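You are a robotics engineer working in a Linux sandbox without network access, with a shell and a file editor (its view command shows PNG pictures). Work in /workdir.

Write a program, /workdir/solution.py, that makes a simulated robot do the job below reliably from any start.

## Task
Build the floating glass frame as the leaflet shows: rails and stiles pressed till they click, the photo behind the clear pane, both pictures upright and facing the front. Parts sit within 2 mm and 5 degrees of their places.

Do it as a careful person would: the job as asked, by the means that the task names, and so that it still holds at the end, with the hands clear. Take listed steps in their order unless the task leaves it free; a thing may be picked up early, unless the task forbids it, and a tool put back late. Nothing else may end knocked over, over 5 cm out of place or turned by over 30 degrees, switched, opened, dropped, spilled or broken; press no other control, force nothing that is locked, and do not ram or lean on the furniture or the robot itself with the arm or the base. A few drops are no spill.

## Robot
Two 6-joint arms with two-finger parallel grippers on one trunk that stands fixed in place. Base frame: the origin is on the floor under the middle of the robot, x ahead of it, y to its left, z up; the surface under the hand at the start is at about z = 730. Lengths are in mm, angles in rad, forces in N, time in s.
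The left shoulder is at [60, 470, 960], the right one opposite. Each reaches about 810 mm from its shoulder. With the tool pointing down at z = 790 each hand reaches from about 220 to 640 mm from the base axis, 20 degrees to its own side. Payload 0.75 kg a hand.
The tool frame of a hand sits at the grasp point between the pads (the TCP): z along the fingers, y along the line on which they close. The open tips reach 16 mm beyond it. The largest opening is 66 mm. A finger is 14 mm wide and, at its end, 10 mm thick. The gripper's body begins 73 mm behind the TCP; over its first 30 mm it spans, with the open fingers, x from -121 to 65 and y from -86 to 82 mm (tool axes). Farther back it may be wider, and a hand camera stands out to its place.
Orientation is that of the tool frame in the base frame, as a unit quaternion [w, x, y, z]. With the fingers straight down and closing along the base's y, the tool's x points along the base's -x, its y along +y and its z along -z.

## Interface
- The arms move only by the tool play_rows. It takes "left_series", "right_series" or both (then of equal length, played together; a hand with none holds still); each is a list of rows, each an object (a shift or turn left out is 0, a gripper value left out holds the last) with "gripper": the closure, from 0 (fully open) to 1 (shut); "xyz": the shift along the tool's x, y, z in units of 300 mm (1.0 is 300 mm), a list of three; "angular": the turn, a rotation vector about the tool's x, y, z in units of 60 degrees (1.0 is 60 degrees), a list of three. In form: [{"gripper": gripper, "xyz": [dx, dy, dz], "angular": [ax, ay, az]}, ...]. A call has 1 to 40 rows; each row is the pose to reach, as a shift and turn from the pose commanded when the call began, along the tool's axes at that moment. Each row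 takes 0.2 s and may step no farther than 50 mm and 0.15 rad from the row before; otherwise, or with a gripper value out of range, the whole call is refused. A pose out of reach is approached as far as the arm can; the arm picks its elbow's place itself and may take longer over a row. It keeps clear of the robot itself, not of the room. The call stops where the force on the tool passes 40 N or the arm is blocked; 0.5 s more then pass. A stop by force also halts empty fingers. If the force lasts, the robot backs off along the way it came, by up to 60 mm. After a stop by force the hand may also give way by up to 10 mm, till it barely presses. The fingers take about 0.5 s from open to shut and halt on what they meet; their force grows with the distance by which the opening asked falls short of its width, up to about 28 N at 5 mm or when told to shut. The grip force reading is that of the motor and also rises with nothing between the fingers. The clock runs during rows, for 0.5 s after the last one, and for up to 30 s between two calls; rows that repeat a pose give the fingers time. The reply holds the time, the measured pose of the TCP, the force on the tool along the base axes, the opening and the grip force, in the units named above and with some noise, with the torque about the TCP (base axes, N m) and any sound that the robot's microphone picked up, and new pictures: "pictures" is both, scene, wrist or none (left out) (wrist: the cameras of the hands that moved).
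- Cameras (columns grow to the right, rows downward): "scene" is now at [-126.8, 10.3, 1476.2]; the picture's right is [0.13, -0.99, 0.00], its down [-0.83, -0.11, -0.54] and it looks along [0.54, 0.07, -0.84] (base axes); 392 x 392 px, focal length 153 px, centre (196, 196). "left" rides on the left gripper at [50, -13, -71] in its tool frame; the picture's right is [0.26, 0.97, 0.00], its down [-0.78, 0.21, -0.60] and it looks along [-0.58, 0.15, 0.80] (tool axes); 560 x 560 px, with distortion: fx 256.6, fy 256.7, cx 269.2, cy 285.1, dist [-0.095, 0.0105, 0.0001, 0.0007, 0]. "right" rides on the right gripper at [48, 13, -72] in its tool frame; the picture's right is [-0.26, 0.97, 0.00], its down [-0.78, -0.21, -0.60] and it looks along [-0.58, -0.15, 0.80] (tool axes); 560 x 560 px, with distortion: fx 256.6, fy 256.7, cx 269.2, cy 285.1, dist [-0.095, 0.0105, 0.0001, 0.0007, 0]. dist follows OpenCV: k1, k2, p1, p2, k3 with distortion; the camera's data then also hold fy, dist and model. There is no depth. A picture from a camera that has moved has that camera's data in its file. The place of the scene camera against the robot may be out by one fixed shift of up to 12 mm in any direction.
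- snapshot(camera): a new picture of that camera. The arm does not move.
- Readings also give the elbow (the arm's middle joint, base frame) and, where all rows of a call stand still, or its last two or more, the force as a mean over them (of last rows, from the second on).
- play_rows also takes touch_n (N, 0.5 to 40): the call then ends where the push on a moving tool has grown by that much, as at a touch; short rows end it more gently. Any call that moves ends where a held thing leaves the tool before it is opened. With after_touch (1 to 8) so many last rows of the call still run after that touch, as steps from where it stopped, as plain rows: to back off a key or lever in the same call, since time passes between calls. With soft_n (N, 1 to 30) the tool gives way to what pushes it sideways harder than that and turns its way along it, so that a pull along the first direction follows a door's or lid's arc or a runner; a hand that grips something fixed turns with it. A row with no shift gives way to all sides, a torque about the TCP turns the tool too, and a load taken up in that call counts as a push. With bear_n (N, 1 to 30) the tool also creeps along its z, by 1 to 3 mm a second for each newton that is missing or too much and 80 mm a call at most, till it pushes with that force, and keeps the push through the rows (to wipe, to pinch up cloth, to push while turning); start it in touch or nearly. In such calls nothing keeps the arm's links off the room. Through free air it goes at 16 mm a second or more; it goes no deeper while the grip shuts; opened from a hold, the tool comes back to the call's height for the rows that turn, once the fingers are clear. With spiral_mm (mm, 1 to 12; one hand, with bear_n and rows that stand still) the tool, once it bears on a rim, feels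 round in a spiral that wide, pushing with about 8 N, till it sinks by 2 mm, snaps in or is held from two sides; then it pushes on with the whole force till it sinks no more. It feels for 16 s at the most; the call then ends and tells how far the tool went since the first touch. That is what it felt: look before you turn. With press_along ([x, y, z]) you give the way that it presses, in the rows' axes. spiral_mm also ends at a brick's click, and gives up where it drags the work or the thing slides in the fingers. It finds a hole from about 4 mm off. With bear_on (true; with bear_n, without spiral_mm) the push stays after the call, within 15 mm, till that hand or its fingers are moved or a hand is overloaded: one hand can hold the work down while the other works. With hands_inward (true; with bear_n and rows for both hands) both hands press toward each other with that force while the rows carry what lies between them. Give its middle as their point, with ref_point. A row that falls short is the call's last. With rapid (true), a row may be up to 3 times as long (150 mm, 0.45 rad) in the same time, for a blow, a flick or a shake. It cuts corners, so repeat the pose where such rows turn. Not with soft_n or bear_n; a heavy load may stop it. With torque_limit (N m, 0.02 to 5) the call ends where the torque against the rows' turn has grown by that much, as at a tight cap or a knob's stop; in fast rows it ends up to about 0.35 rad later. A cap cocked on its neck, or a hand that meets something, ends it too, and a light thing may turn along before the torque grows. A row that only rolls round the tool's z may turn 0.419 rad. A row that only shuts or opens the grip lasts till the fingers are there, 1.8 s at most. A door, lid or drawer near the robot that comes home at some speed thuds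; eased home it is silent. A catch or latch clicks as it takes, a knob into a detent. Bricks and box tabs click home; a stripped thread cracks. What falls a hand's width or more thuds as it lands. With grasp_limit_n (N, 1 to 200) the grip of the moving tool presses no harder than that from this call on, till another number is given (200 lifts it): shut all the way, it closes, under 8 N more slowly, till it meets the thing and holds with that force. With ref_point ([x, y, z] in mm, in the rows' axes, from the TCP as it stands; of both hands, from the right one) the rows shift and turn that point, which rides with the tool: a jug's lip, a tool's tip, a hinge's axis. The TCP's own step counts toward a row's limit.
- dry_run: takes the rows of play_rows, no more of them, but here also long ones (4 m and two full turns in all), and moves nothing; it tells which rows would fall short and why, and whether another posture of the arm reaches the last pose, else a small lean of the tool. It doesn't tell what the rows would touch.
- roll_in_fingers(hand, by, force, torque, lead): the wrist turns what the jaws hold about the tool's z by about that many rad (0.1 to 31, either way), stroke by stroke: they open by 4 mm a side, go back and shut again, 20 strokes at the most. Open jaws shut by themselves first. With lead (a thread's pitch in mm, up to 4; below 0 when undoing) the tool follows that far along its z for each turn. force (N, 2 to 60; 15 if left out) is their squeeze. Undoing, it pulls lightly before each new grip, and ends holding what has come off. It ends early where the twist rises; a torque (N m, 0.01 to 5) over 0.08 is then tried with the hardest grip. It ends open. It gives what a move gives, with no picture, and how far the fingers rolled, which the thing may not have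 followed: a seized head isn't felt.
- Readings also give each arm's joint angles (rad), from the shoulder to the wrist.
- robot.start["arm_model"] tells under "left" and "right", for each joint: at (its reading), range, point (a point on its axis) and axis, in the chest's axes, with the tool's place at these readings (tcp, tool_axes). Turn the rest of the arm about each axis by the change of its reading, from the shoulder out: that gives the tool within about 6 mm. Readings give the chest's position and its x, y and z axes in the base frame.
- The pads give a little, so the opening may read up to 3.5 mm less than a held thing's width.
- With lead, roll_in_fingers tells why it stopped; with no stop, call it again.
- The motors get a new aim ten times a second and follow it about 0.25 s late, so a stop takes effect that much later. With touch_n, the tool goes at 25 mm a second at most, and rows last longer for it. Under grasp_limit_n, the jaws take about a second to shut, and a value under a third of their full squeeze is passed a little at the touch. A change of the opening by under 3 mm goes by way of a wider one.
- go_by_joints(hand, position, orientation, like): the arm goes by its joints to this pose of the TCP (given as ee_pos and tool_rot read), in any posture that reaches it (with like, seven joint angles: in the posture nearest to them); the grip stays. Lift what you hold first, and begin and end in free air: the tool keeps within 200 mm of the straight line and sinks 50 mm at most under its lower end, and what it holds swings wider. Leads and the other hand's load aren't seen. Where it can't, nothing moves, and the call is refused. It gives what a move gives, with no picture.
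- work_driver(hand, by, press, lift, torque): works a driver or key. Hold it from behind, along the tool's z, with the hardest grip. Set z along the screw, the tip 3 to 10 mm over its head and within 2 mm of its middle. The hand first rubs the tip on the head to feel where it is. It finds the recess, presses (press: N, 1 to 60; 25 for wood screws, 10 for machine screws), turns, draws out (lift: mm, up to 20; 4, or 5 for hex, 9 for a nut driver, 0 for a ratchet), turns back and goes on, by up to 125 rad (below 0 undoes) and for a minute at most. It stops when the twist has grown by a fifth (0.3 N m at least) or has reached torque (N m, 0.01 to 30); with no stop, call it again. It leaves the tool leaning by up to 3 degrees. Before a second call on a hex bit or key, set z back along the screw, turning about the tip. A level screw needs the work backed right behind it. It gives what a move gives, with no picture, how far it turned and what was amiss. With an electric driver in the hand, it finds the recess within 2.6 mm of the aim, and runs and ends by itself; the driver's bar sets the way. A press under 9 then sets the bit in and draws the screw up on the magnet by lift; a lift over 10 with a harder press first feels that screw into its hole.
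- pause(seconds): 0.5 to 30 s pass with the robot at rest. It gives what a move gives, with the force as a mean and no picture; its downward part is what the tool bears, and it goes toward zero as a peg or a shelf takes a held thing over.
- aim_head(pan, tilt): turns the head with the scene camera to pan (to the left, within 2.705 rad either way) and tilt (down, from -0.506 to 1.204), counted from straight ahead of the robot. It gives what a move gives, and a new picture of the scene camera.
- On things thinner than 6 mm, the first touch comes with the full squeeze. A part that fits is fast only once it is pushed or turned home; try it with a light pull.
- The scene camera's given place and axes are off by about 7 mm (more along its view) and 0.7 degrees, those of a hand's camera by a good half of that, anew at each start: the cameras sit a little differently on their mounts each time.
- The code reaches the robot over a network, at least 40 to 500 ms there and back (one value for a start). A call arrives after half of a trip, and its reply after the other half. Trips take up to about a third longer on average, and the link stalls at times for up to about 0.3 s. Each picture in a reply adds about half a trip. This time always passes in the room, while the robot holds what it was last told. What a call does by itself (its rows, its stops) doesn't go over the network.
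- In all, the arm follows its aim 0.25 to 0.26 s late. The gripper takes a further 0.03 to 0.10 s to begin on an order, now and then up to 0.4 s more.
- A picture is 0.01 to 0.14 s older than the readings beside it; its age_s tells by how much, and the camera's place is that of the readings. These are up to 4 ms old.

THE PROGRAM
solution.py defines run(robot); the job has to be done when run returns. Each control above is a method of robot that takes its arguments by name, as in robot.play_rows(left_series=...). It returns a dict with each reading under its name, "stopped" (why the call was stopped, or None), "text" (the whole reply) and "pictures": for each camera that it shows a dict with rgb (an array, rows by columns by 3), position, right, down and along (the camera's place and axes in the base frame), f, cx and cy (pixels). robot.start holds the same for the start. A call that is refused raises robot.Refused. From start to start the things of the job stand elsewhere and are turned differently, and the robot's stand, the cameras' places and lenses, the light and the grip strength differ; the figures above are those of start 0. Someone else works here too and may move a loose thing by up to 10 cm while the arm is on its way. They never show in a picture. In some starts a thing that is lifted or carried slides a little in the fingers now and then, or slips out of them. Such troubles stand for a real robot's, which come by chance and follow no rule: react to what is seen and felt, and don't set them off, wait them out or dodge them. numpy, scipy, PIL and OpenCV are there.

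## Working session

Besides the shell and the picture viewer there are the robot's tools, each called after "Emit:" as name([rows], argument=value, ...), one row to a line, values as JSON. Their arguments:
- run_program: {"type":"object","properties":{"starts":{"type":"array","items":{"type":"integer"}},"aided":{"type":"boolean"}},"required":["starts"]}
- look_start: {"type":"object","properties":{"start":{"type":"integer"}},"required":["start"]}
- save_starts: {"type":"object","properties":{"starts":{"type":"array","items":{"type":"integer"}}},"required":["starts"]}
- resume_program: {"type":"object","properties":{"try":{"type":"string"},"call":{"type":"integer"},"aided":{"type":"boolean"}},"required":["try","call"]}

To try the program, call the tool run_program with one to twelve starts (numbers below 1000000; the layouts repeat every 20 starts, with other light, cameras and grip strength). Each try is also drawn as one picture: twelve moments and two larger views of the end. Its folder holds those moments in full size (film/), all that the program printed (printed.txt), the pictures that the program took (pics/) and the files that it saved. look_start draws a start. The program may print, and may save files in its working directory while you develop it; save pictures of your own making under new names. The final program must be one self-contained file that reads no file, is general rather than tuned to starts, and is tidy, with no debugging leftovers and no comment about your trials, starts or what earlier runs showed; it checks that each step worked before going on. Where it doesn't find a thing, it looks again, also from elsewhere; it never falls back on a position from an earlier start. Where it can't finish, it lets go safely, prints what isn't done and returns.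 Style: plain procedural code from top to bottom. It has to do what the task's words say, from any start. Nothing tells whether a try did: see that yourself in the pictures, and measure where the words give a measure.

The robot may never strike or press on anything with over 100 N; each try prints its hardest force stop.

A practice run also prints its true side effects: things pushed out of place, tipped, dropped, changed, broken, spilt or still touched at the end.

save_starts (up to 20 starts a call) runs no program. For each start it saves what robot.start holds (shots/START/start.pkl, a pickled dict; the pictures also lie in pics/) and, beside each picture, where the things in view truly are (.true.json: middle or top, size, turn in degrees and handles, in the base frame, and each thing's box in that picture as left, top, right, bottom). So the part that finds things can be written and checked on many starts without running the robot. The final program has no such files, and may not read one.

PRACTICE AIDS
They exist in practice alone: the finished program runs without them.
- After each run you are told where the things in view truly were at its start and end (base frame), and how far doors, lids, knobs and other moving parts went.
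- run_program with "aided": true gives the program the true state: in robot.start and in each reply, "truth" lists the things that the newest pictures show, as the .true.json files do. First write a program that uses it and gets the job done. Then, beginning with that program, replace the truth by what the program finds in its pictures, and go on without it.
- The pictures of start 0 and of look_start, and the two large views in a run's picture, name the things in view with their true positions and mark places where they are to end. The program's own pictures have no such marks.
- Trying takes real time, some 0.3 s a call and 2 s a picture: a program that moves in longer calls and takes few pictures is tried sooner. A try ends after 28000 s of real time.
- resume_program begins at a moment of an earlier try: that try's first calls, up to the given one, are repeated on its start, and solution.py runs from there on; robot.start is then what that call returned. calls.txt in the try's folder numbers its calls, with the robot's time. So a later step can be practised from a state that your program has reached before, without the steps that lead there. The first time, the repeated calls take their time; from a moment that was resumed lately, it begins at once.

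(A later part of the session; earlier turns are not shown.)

Emit:
run_program(starts=[0,2,4,8])

```text
start 0: the program ran to its end; ended at 43 s after 15 calls; force stops 0; side effects: none; picture: runs/007_start0/film.png
truly, at the start (base frame, mm): sunset photo pane middle [443.0, 290.0, 816.0], turned -90.0 degrees; clear cover pane middle [518.0, 350.0, 816.0], turned -90.0 degrees; backdrop picture middle [538.0, -205.0, 850.0], turned -90.0 degrees; mortised bottom rail middle [395.0, 299.0, 751.0], turned -98.0 degrees; grooved stile middle [368.0, -132.0, 753.0], turned -88.0 degrees; grooved stile middle [360.0, -186.0, 753.0], turned -93.0 degrees; nailed top rail middle [412.0, -285.0, 747.0], turned -137.0 degrees; floating frame parts board middle [425.0, 50.0, 745.0], turned -90.0 degrees; weighted plinth middle [475.0, 50.0, 749.0], turned -90.0 degrees; round foot middle [520.0, -445.0, 739.0], turned -90.0 degrees
truly, at the end (base frame, mm): sunset photo pane middle [443.0, 290.0, 816.0], turned -90.0 degrees; clear cover pane middle [518.0, 350.0, 816.0], turned -90.0 degrees; backdrop picture middle [538.0, -205.0, 850.0], turned -90.0 degrees; mortised bottom rail middle [395.0, 299.0, 751.0], turned -98.0 degrees; grooved stile middle [368.0, -132.0, 753.0], turned -88.0 degrees; grooved stile middle [360.0, -186.0, 753.0], turned -93.0 degrees; nailed top rail middle [412.0, -285.0, 747.0], turned -137.0 degrees; floating frame parts board middle [425.0, 50.0, 745.0], turned -90.0 degrees; weighted plinth middle [475.0, 50.0, 749.0], turned -90.0 degrees; round foot middle [520.0, -445.0, 739.0], turned -90.0 degrees; floating glass frame leaflet middle [756.0, 41.0, 863.0], turned -86.0 degrees
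.49  125.91] [0.39 0.21 0.24 0.15 0.28 0.28]
[4 26s]     l 4  at [416.68 260.77 952.16] F [4.2, -4.3, -0.5] op 65.8   
[4 26s]         miss [ 0.67 -0.21 -4.96] [0.16 0.35 0.03] dq [ 0.06  0.63  0.01 -0.08 -0.27 -0.  ] side [ 1 -1  1  1 -1  1]
[5 27s]     l 3  at [415.37 261.26 956.87] F [4.9, -2.8, 0.3] op 65.8   
[5 27s]         miss [-0.64  0.28 -0.25] [ 0.34  0.23 -0.02] dq [-0.07  0.15 -0.05  0.11  0.31 -0.01] side [-1 -1  1  1  1  1]
[6 29s]     l 3  at [416.84 261.79 957.62] F [4.0, -2.8, -0.6] op 65.8   
[6 29s]         miss [0.83 0.81 0.5 ] [-0.29 -0.35  0.05] dq [ 0.15 -0.3   0.26  0.01 -0.43  0.01] side [ 1 -1  1  1 -1  1]
[7 30s]     l 3  at [414.27 260.68 958.34] F [0.8, -1.0, 0.0] op 65.8   
[7 30s]         miss [-1.74 -0.3   1.21] [-0.14  0.01 -0.21] dq [-0.15 -0.39  0.38 -0.08 -0.08  0.07] side [-1  1 -1  1  1  1]
[8 32s]     l 3  at [416.74 261.07 960.43] F [1.3, -0.4, 0.9] op 65.8   
[8 32s]         miss [0.73 0.09 3.31] [-0.15 -0.18  0.18] dq [ 0.1  -0.17 -0.43 -0.02  0.38 -0.  ] side [ 1  1 -1  1  1  1]
[9 33s]     l 3  at [416.06 260.48 957.73] F [0.7, -0.4, 1.0] op 65.8   
[9 33s]         miss [ 0.05 -0.51  0.61] [-0.09 -0.19 -0.1 ] dq [-0.08 -0.11  0.01  0.04 -0.1  -0.01] side [-1  1  1  1 -1  1]
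[10 35s]     r 4  at [ 365.25 -246.28 1077.72] F [2.7, 3.3, 1.7] op 66.1   
[10 35s]         miss [ 1.47  0.92 -2.15] [ 0.01  0.08 -0.18] dq [-0.03  0.35 -0.02  0.04 -0.27  0.14] side [ 1 -1  1  0 -1  1]
[11 36s]     r 3  at [ 363.44 -247.36 1077.56] F [5.0, 3.1, 1.9] op 66.1   
[11 36s]         miss [-0.35 -0.16 -2.32] [-0.34  0.41  0.07] dq [ 0.03  0.26  0.11 -0.04  0.16 -0.03] side [ 1 -1  1  0  1 -1]
[12 38s]     r 3  at [ 363.39 -247.08 1080.59] F [1.2, 0.8, -1.7] op 66.1   
[12 38s]         miss [-0.39  0.12  0.71] [-0.11 -0.16  0.06] dq [ 0.15 -0.08 -0.04 -0.18  0.05  0.07] side [-1 -1 -1  0 -1 -1]
[13 39s]     r 3  at [ 364.32 -246.3  1081.07] F [-0.2, -0.7, -0.2] op 66.1   
[13 39s]         miss [0.53 0.9  1.2 ] [ 0.34 -0.29  0.17] dq [-0.   -0.09 -0.11  0.13 -0.23 -0.17] side [-1  1 -1  1 -1 -1]
[14 41s]     r 3  at [ 362.41 -248.77 1079.74] F [-1.2, -0.9, -0.2] op 66.1   
[14 41s]         miss [-1.37 -1.57 -0.13] [-0.34  0.21 -0.5 ] dq [ 0.01 -0.16  0.21 -0.17  0.29  0.51] side [-1  1  1 -1  1  1]
[15 42s]     r 3  at [ 364.65 -247.3  1080.69] F [-0.7, 0.0, 0.0] op 66.1   
[15 42s]         miss [ 0.87 -0.1   0.81] [ 0.46 -0.2   0.4 ] dq [-0.24 -0.13  0.03  0.29 -0.28 -0.63] side [-1  1 -1  1 -1 -1]
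[15 42s] END real 88 s, cpu 20 s

start 2: the program ran to its end; ended at 42 s after 16 calls; force stops 0; side effects: none; picture: runs/007_start2/film.png
truly, at the start (base frame, mm): sunset photo pane middle [443.0, 290.0, 816.0], turned -90.0 degrees; clear cover pane middle [518.0, 350.0, 816.0], turned -90.0 degrees; backdrop picture middle [538.0, -205.0, 850.0], turned -90.0 degrees; mortised bottom rail middle [402.0, 293.0, 751.0], turned 96.0 degrees; grooved stile middle [368.0, -132.0, 753.0], turned -88.0 degrees; grooved stile middle [360.0, -186.0, 753.0], turned -93.0 degrees; nailed top rail middle [365.0, -270.0, 747.0], turned -2.0 degrees; floating frame parts board middle [425.0, 50.0, 745.0], turned -90.0 degrees; weighted plinth middle [475.0, 50.0, 749.0], turned -90.0 degrees
truly, at the end (base frame, mm): sunset photo pane middle [443.0, 290.0, 816.0], turned -90.0 degrees; clear cover pane middle [518.0, 350.0, 816.0], turned -90.0 degrees; backdrop picture middle [538.0, -205.0, 850.0], turned -90.0 degrees; mortised bottom rail middle [402.0, 293.0, 751.0], turned 96.0 degrees; grooved stile middle [368.0, -132.0, 753.0], turned -88.0 degrees; grooved stile middle [360.0, -186.0, 753.0], turned -93.0 degrees; nailed top rail middle [365.0, -270.0, 747.0], turned -2.0 degrees; floating frame parts board middle [425.0, 50.0, 745.0], turned -90.0 degrees; weighted plinth middle [475.0, 50.0, 749.0], turned -90.0 degrees; round foot middle [520.0, -445.0, 739.0], turned -90.0 degrees; tapered stem middle [610.0, -445.0, 741.0], turned -90.0 degrees; finial collar middle [520.0, -525.0, 735.0], turned -90.0 degrees
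90.08    0.47] [0.36 0.25 0.17 0.2  0.28 0.29]
[5 28s]     l 4  at [382.43 300.74 956.16] F [0.2, 0.2, 1.3] op 65.9   
[5 28s]         miss [-0.52  0.4   1.75] [ 0.16 -0.23  0.  ] dq [-0.13 -0.28  0.04  0.25  0.16 -0.19] side [ 1  1  1  1 -1  1]
[6 30s]     l 3  at [382.45 300.15 953.96] F [0.2, -0.9, 1.2] op 65.9   
[6 30s]         miss [-0.5  -0.19 -0.44] [-0.28  0.16 -0.06] dq [ 0.1  -0.05  0.13 -0.31 -0.13  0.25] side [ 1  1  1 -1 -1  1]
[7 31s]     l 3  at [382.74 301.15 953.54] F [-0.5, 1.8, -0.2] op 65.9   
[7 31s]         miss [-0.21  0.81 -0.87] [0.13 0.18 0.04] dq [0.08 0.09 0.07 0.02 0.06 0.04] side [-1  1 -1  1  1 -1]
[8 32s]     l 3  at [382.33 300.75 953.83] F [-1.4, 0.7, -2.8] op 65.9   
[8 32s]         miss [-0.62  0.4  -0.58] [0.29 0.22 0.04] dq [-0.06  0.13 -0.02  0.11  0.25 -0.11] side [-1 -1 -1  1  1 -1]
[9 33s]     l 3  at [385.25 299.67 954.69] F [2.7, -2.7, -0.7] op 65.9   
[9 33s]         miss [ 2.3  -0.68  0.28] [-0.21 -0.43  0.25] dq [ 0.08  0.11 -0.23  0.06 -0.33 -0.23] side [ 1 -1 -1  1 -1 -1]
[10 34s]     l 3  at [381.73 300.43 955.17] F [2.4, -1.0, -0.5] op 65.9   
[10 34s]         miss [-1.22  0.09  0.76] [-0.   -0.24 -0.51] dq [-0.18 -0.4   0.37  0.17 -0.21  0.25] side [-1 -1  1  1  1  1]
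[11 36s]     r 4  at [ 384.81 -212.45  991.68] F [2.5, 3.4, 0.3] op 65.9   
[11 36s]         miss [ 0.57 -0.44 -3.37] [-0.18  0.26 -0.38] dq [-0.13  0.37  0.15  0.06 -0.18  0.26] side [-1 -1  1 -1 -1  1]
[12 37s]     r 3  at [ 383.52 -212.43  995.91] F [0.1, -0.9, -3.0] op 65.9   
[12 37s]         miss [-0.72 -0.42  0.86] [-0.08 -0.04  0.3 ] dq [ 0.08 -0.19  0.1  -0.1   0.09 -0.22] side [ 1 -1 -1 -1  1 -1]
[13 38s]     r 3  at [ 383.81 -212.95  996.29] F [-1.7, -0.1, -1.2] op 65.9   
[13 38s]         miss [-0.43 -0.94  1.24] [-0.05  0.07 -0.38] dq [-0.08 -0.14 -0.05  0.04  0.3   0.27] side [-1  1 -1 -1  1  1]
[14 40s]     r 3  at [ 385.09 -211.73  996.19] F [-1.9, -1.0, 0.3] op 65.9   
[14 40s]         miss [0.85 0.27 1.14] [ 0.3  -0.16  0.47] dq [-0.09 -0.13 -0.06  0.06 -0.19 -0.55] side [ 1  1 -1 -1 -1 -1]
[15 41s]     r 3  at [ 383.62 -212.34  995.8 ] F [-1.8, -1.9, 0.5] op 65.9   
[15 41s]         miss [-0.62 -0.33  0.75] [-0.14 -0.02 -0.54] dq [ 0.05 -0.06 -0.05 -0.05  0.26  0.57] side [ 1  1  1 -1  1  1]
[16 42s]     r 3  at [ 384.59 -210.62  993.57] F [2.3, 0.5, 1.4] op 65.9   
[16 42s]         miss [ 0.35  1.39 -1.48] [0.33 0.01 0.63] dq [ 0.02  0.08  0.14  0.19 -0.51 -0.6 ] side [-1  1  1 -1 -1 -1]
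[16 42s] END real 89 s, cpu 20 s

start 4: the program ran to its end; ended at 44 s after 16 calls; force stops 0; side effects: none; picture: runs/007_start4/film.png
truly, at the start (base frame, mm): sunset photo pane middle [543.0, 290.0, 816.0], turned -90.0 degrees; clear cover pane middle [618.0, 350.0, 816.0], turned -90.0 degrees; backdrop picture middle [638.0, -205.0, 850.0], turned -90.0 degrees; mortised bottom rail middle [478.0, 288.0, 751.0], turned 103.0 degrees; grooved stile middle [468.0, -132.0, 753.0], turned -88.0 degrees; grooved stile middle [460.0, -186.0, 753.0], turned -93.0 degrees; nailed top rail middle [465.0, -270.0, 747.0], turned -2.0 degrees
truly, at the end (base frame, mm): sunset photo pane middle [543.0, 290.0, 816.0], turned -90.0 degrees; clear cover pane middle [618.0, 350.0, 816.0], turned -90.0 degrees; backdrop picture middle [638.0, -205.0, 850.0], turned -90.0 degrees; mortised bottom rail middle [478.0, 288.0, 751.0], turned 103.0 degrees; grooved stile middle [468.0, -132.0, 753.0], turned -88.0 degrees; grooved stile middle [460.0, -186.0, 753.0], turned -93.0 degrees; nailed top rail middle [465.0, -270.0, 747.0], turned -2.0 degrees; round foot middle [620.0, -445.0, 739.0], turned -90.0 degrees; floating frame parts board middle [525.0, 50.0, 745.0], turned -90.0 degrees; weighted plinth middle [575.0, 50.0, 749.0], turned -90.0 degrees; finial collar middle [620.0, -525.0, 735.0], turned -90.0 degrees
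1] [0.21 0.23 0.38 0.28 0.3  0.21]
[5 28s]     l 4  at [407.64 453.17 917.61] F [1.4, 1.2, 0.5] op 65.9   
[5 28s]         miss [-0.79 -1.15 -0.73] [-0.03 -0.04 -0.06] dq [-0.12 -0.06  0.29 -0.12 -0.19  0.19] side [-1  1  1 -1 -1  1]
[6 30s]     l 3  at [407.15 453.49 917.92] F [-1.1, -0.8, -1.2] op 65.9   
[6 30s]         miss [-1.28 -0.83 -0.42] [ 0.11  0.18 -0.31] dq [-0.15 -0.05  0.1   0.25  0.07 -0.05] side [ 1  1 -1  1  1 -1]
[7 31s]     l 3  at [408.73 454.65 918.5 ] F [-2.0, -0.8, 0.8] op 65.9   
[7 31s]         miss [0.3  0.33 0.16] [-0.35  0.15  0.34] dq [ 0.18  0.11  0.   -0.3   0.13 -0.08] side [ 1  1 -1 -1  1 -1]
[8 33s]     l 3  at [408.87 454.69 918.34] F [0.1, 0.0, -1.8] op 65.9   
[8 33s]         miss [ 0.44  0.37 -0.  ] [ 0.42 -0.04  0.14] dq [-0.1  -0.16 -0.01  0.23 -0.32 -0.29] side [-1 -1 -1  1 -1 -1]
[9 34s]     l 3  at [407.95 453.67 919.11] F [-2.3, -0.6, -0.2] op 65.9   
[9 34s]         miss [-0.48 -0.64  0.77] [-0.01 -0.14 -0.29] dq [-0.08 -0.12  0.01  0.04  0.14  0.15] side [ 1  1 -1 -1  1  1]
[10 36s]     l 3  at [408.65 454.57 918.81] F [-1.5, -0.9, 0.1] op 65.9   
[10 36s]         miss [0.22 0.25 0.47] [-0.09  0.16  0.14] dq [ 0.05  0.02 -0.1  -0.    0.14 -0.24] side [ 1  1 -1 -1 -1 -1]
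[11 37s]     r 4  at [ 395.86 -218.25  988.27] F [2.2, 3.1, 0.8] op 66.1   
[11 37s]         miss [-0.49 -0.42  0.46] [ 0.03 -0.16 -0.34] dq [ 0.06 -0.17  0.16 -0.15 -0.02  0.46] side [-1 -1  1 -1 -1  1]
[12 38s]     r 3  at [ 395.46 -217.66  987.96] F [-1.6, -0.6, -1.7] op 66.1   
[12 38s]         miss [-0.89  0.16  0.14] [0.17 0.15 0.24] dq [-0.02 -0.15  0.14  0.27 -0.07 -0.32] side [-1  1 -1  1 -1 -1]
[13 40s]     r 3  at [ 396.05 -218.16  988.26] F [-3.0, -1.7, -1.2] op 66.1   
[13 40s]         miss [-0.29 -0.34  0.45] [ 0.01  0.01 -0.03] dq [-0.01 -0.1   0.04  0.02  0.06 -0.  ] side [-1  1 -1 -1 -1  1]
[14 41s]     r 3  at [ 397.15 -218.67  988.68] F [-3.0, -2.7, -1.3] op 66.1   
[14 41s]         miss [ 0.81 -0.85  0.86] [ 0.03 -0.17 -0.44] dq [-0.1  -0.05 -0.07 -0.13  0.06  0.36] side [-1  1 -1 -1 -1  1]
[15 43s]     r 3  at [ 396.26 -217.04  986.96] F [-0.3, 0.1, 0.1] op 66.1   
[15 43s]         miss [-0.09  0.79 -0.86] [-0.21  0.07  0.45] dq [ 0.12  0.17 -0.06 -0.07  0.   -0.33] side [ 1  1  1  1 -1 -1]
[16 44s]     r 3  at [ 396.06 -217.25  986.75] F [3.1, 4.5, 1.0] op 66.1   
[16 44s]         miss [-0.28  0.58 -1.06] [ 0.12  0.08 -0.08] dq [ 0.03  0.07  0.09  0.12 -0.16  0.12] side [-1 -1  1  1 -1  1]
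[16 44s] END real 90 s, cpu 19 s

start 8: the program ran to its end; ended at 37 s after 12 calls; force stops 0; side effects: none; picture: runs/007_start8/film.png
truly, at the start (base frame, mm): sunset photo pane middle [443.0, 390.0, 816.0], turned -90.0 degrees; clear cover pane middle [518.0, 450.0, 816.0], turned -90.0 degrees; backdrop picture middle [538.0, -105.0, 850.0], turned -90.0 degrees; mortised bottom rail middle [317.0, 408.0, 751.0], turned 146.0 degrees; grooved stile middle [368.0, -32.0, 753.0], turned -88.0 degrees; grooved stile middle [360.0, -86.0, 753.0], turned -93.0 degrees; nailed top rail middle [365.0, -170.0, 747.0], turned -2.0 degrees; floating frame parts board middle [425.0, 150.0, 745.0], turned -90.0 degrees; weighted plinth middle [475.0, 150.0, 749.0], turned -90.0 degrees; round foot middle [520.0, -345.0, 739.0], turned -90.0 degrees
truly, at the end (base frame, mm): sunset photo pane middle [443.0, 390.0, 816.0], turned -90.0 degrees; clear cover pane middle [518.0, 450.0, 816.0], turned -90.0 degrees; backdrop picture middle [538.0, -105.0, 850.0], turned -90.0 degrees; mortised bottom rail middle [317.0, 408.0, 751.0], turned 146.0 degrees; grooved stile middle [368.0, -32.0, 753.0], turned -88.0 degrees; grooved stile middle [360.0, -86.0, 753.0], turned -93.0 degrees; nailed top rail middle [365.0, -170.0, 747.0], turned -2.0 degrees; floating frame parts board middle [425.0, 150.0, 745.0], turned -90.0 degrees; weighted plinth middle [475.0, 150.0, 749.0], turned -90.0 degrees; round foot middle [520.0, -345.0, 739.0], turned -90.0 degrees; tapered stem middle [610.0, -345.0, 741.0], turned -90.0 degrees; finial collar middle [520.0, -425.0, 735.0], turned -90.0 degrees; floating glass frame leaflet middle [764.0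, 240.0, 863.0], turned -100.0 degrees
.03] at [ -35.44 -241.74   -6.15   -2.66  -90.31   -2.69] sd [0.26 0.3  0.33 0.21 0.26 0.28]
[4 21s] plinth [0. 0. 0. 0. 0. 0.] [0.89 0.5  0.88 0.2  0.21 0.47]
[4 21s] board [-48.39  -2.51 -19.76  -0.05  -0.     0.18] [0.35 0.42 0.25 0.05 0.05 0.1 ]
[4 21s] photo pane [-29.2  239.33 -16.15   0.02  -1.4    0.04] [0.47 0.56 0.46 0.15 0.28 0.18]
[4 21s] clear pane [ 46.62 298.45 -15.6    0.08  -1.57   0.39] [0.42 0.49 0.44 0.17 0.23 0.22]
[4 21s] backdrop [  67.91 -263.63  -14.87    0.11   -0.5     0.02] [0.6  1.14 0.49 0.21 0.77 0.37]
[4 21s] bottom rail [-157.77  257.77  -20.58   -0.22   -0.11   56.25] [0.19 0.18 0.34 0.28 0.3  0.13]
[4 21s] top rail [-103.12 -175.18  -19.88   -0.01    0.07  -88.49] [0.86 0.46 0.4  0.3  0.29 1.15]
[4 21s] first stile [ -35.44 -241.74   -6.15   -2.66  -90.31   -2.69] [0.26 0.3  0.33 0.21 0.26 0.28]
[5 27s]     l 4  at [374.79 367.69 972.84] F [-0.3, -0.5, 0.4] op 65.9   
[5 27s]         miss [-0.94  0.5   0.36] [-0.07  0.07  0.38] dq [ 0.09 -0.14  0.1  -0.14  0.13 -0.23] side [ 1  1  1  1 -1  1]
[6 28s]     l 3  at [375.88 367.29 972.75] F [-3.8, 1.1, -0.2] op 65.9   
[6 28s]         miss [0.16 0.1  0.27] [-0.2  -0.1   0.27] dq [ 0.12 -0.08  0.01 -0.16 -0.08 -0.12] side [-1  1 -1  1 -1  1]
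[7 30s]     r 4  at [ 350.56 -104.31  931.71] F [3.8, 4.9, 0.5] op 65.7   
[7 30s]         miss [ 0.1   0.21 -3.58] [-0.18  0.01 -0.08] dq [ 0.04  0.32  0.17 -0.08 -0.34  0.17] side [ 1 -1  1 -1 -1  1]
[8 31s]     r 3  at [ 350.12 -105.13  936.27] F [0.2, -0.3, -1.3] op 65.7   
[8 31s]         miss [-0.33 -0.6   0.98] [0.1  0.06 0.27] dq [-0.03 -0.24  0.21  0.05 -0.04 -0.31] side [-1 -1 -1 -1  1 -1]
[9 33s]     r 3  at [ 349.63 -105.33  937.09] F [-2.7, -3.5, -0.7] op 65.7   
[9 33s]         miss [-0.83 -0.81  1.8 ] [-0.13 -0.14 -0.48] dq [ 0.06 -0.27  0.12 -0.09  0.22  0.55] side [ 1  1 -1 -1  1  1]
[10 34s]     r 3  at [ 350.74 -103.92  934.98] F [-1.5, -2.7, -2.2] op 65.7   
[10 34s]         miss [ 0.29  0.6  -0.31] [-0.    0.02  0.43] dq [ 0.04  0.13 -0.17 -0.06  0.01 -0.39] side [-1  1 -1 -1 -1 -1]
[11 35s]     r 3  at [ 351.64 -104.12  933.66] F [2.8, 3.6, 0.1] op 65.7   
[11 35s]         miss [ 1.18  0.4  -1.63] [ 0.08 -0.27 -0.31] dq [-0.04  0.14  0.06 -0.12 -0.4   0.34] side [-1 -1  1 -1 -1  1]
[12 37s]     r 3  at [ 348.94 -104.88  936.04] F [-1.5, -2.7, -2.2] op 65.7   
[12 37s]         miss [-1.52 -0.36  0.75] [-0.12  0.71  0.12] dq [-0.07  0.09 -0.26  0.46  0.66 -0.34] side [ 1 -1 -1  1  1 -1]
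[12 37s] END real 78 s, cpu 18 s
```

```bash
cd /workdir && ls -la . src dev runs && cat build.py
```

```text
.:
total 96
drwxr-xr-x  8 agent agent  4096 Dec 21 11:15 .
drwxr-xr-x 22 root  root   4096 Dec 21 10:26 ..
-rw-r--r--  1 agent agent   343 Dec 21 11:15 build.py
drwxr-xr-x  2 agent agent  4096 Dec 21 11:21 dev
drwxr-xr-x  2 agent agent  4096 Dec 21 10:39 pics
drwxr-xr-x 11 agent agent  4096 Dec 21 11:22 runs
drwxr-xr-x 22 agent agent  4096 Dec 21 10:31 shots
-rw-r--r--  1 agent agent 51702 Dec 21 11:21 solution.py
drwxr-xr-x  2 agent agent  4096 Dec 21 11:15 src
drwxr-xr-x  3 agent agent  4096 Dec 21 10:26 start0
-rw-r--r--  1 agent agent   738 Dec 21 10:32 tab.py

dev:
total 132
drwxr-xr-x 2 agent agent  4096 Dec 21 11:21 .
drwxr-xr-x 8 agent agent  4096 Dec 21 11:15 ..
-rw-r--r-- 1 agent agent  1137 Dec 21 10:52 a1.py
-rw-r--r-- 1 agent agent  1397 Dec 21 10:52 a2.py
-rw-r--r-- 1 agent agent  1707 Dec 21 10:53 a3.py
-rw-r--r-- 1 agent agent  1072 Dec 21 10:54 a4.py
-rw-r--r-- 1 agent agent  2039 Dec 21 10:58 a5.py
-rw-r--r-- 1 agent agent  2221 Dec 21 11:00 a6.py
-rw-r--r-- 1 agent agent   788 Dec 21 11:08 a7.py
-rw-r--r-- 1 agent agent   811 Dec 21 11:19 b1.py
-rw-r--r-- 1 agent agent   781 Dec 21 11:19 b2.py
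-rw-r--r-- 1 agent agent  6835 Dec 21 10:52 dbg.py
-rw-r--r-- 1 agent agent  3870 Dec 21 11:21 dbg2.py
-rw-r--r-- 1 agent agent  2021 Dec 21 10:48 fing.py
-rw-r--r-- 1 agent agent  1413 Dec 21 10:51 geo.py
-rw-r--r-- 1 agent agent  1526 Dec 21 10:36 kin.py
-rw-r--r-- 1 agent agent  3724 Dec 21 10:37 lib0.py
-rw-r--r-- 1 agent agent  1907 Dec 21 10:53 models.py
-rw-r--r-- 1 agent agent  7213 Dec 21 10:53 mounts.pkl
-rw-r--r-- 1 agent agent  1498 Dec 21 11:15 off.py
-rw-r--r-- 1 agent agent  3976 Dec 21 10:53 shapes.py
-rw-r--r-- 1 agent agent   644 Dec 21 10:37 sheet.py
-rw-r--r-- 1 agent agent   607 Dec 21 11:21 show.py
-rw-r--r-- 1 agent agent  1174 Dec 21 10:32 t1.py
-rw-r--r-- 1 agent agent  1900 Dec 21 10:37 t2.py
-rw-r--r-- 1 agent agent  1255 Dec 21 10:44 t3.py
-rw-r--r-- 1 agent agent  1490 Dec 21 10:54 t4.py
-rw-r--r-- 1 agent agent   352 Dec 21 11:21 t5.py
-rw-r--r-- 1 agent agent 11461 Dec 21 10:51 vis.py

runs:
total 44
drwxr-xr-x 11 agent agent 4096 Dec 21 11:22 .
drwxr-xr-x  8 agent agent 4096 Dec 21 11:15 ..
drwxr-xr-x  3 agent agent 4096 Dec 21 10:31 002_start1
drwxr-xr-x  4 agent agent 4096 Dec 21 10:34 003_start0
drwxr-xr-x  4 agent agent 4096 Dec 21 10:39 004_start0
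drwxr-xr-x  4 agent agent 4096 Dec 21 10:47 005_start0
drwxr-xr-x  4 agent agent 4096 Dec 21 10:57 006_start0
drwxr-xr-x  4 agent agent 4096 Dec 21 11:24 007_start0
drwxr-xr-x  4 agent agent 4096 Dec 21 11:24 007_start2
drwxr-xr-x  4 agent agent 4096 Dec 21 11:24 007_start4
drwxr-xr-x  4 agent agent 4096 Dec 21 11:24 007_start8

src:
total 64
drwxr-xr-x 2 agent agent  4096 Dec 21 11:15 .
drwxr-xr-x 8 agent agent  4096 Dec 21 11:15 ..
-rw-r--r-- 1 agent agent  2100 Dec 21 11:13 1geo.py
-rw-r--r-- 1 agent agent  7050 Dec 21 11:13 2shapes.py
-rw-r--r-- 1 agent agent 12571 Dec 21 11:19 3vis.py
-rw-r--r-- 1 agent agent 14272 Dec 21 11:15 4arm.py
-rw-r--r-- 1 agent agent 11488 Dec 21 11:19 5see.py
import sys,glob
src=''.join(open(f).read() for f in sorted(glob.glob('/workdir/src/[0-9]*.py')))
src=src.rstrip('\n')+'\n'
if __name__=='__main__':
    extra=''.join(open('/workdir/dev/'+a+'.py').read() for a in sys.argv[1:])
    open('/workdir/solution.py','w').write(src+extra); compile(src+extra,'s','exec'); print(src.count('\n'),'lines')
```

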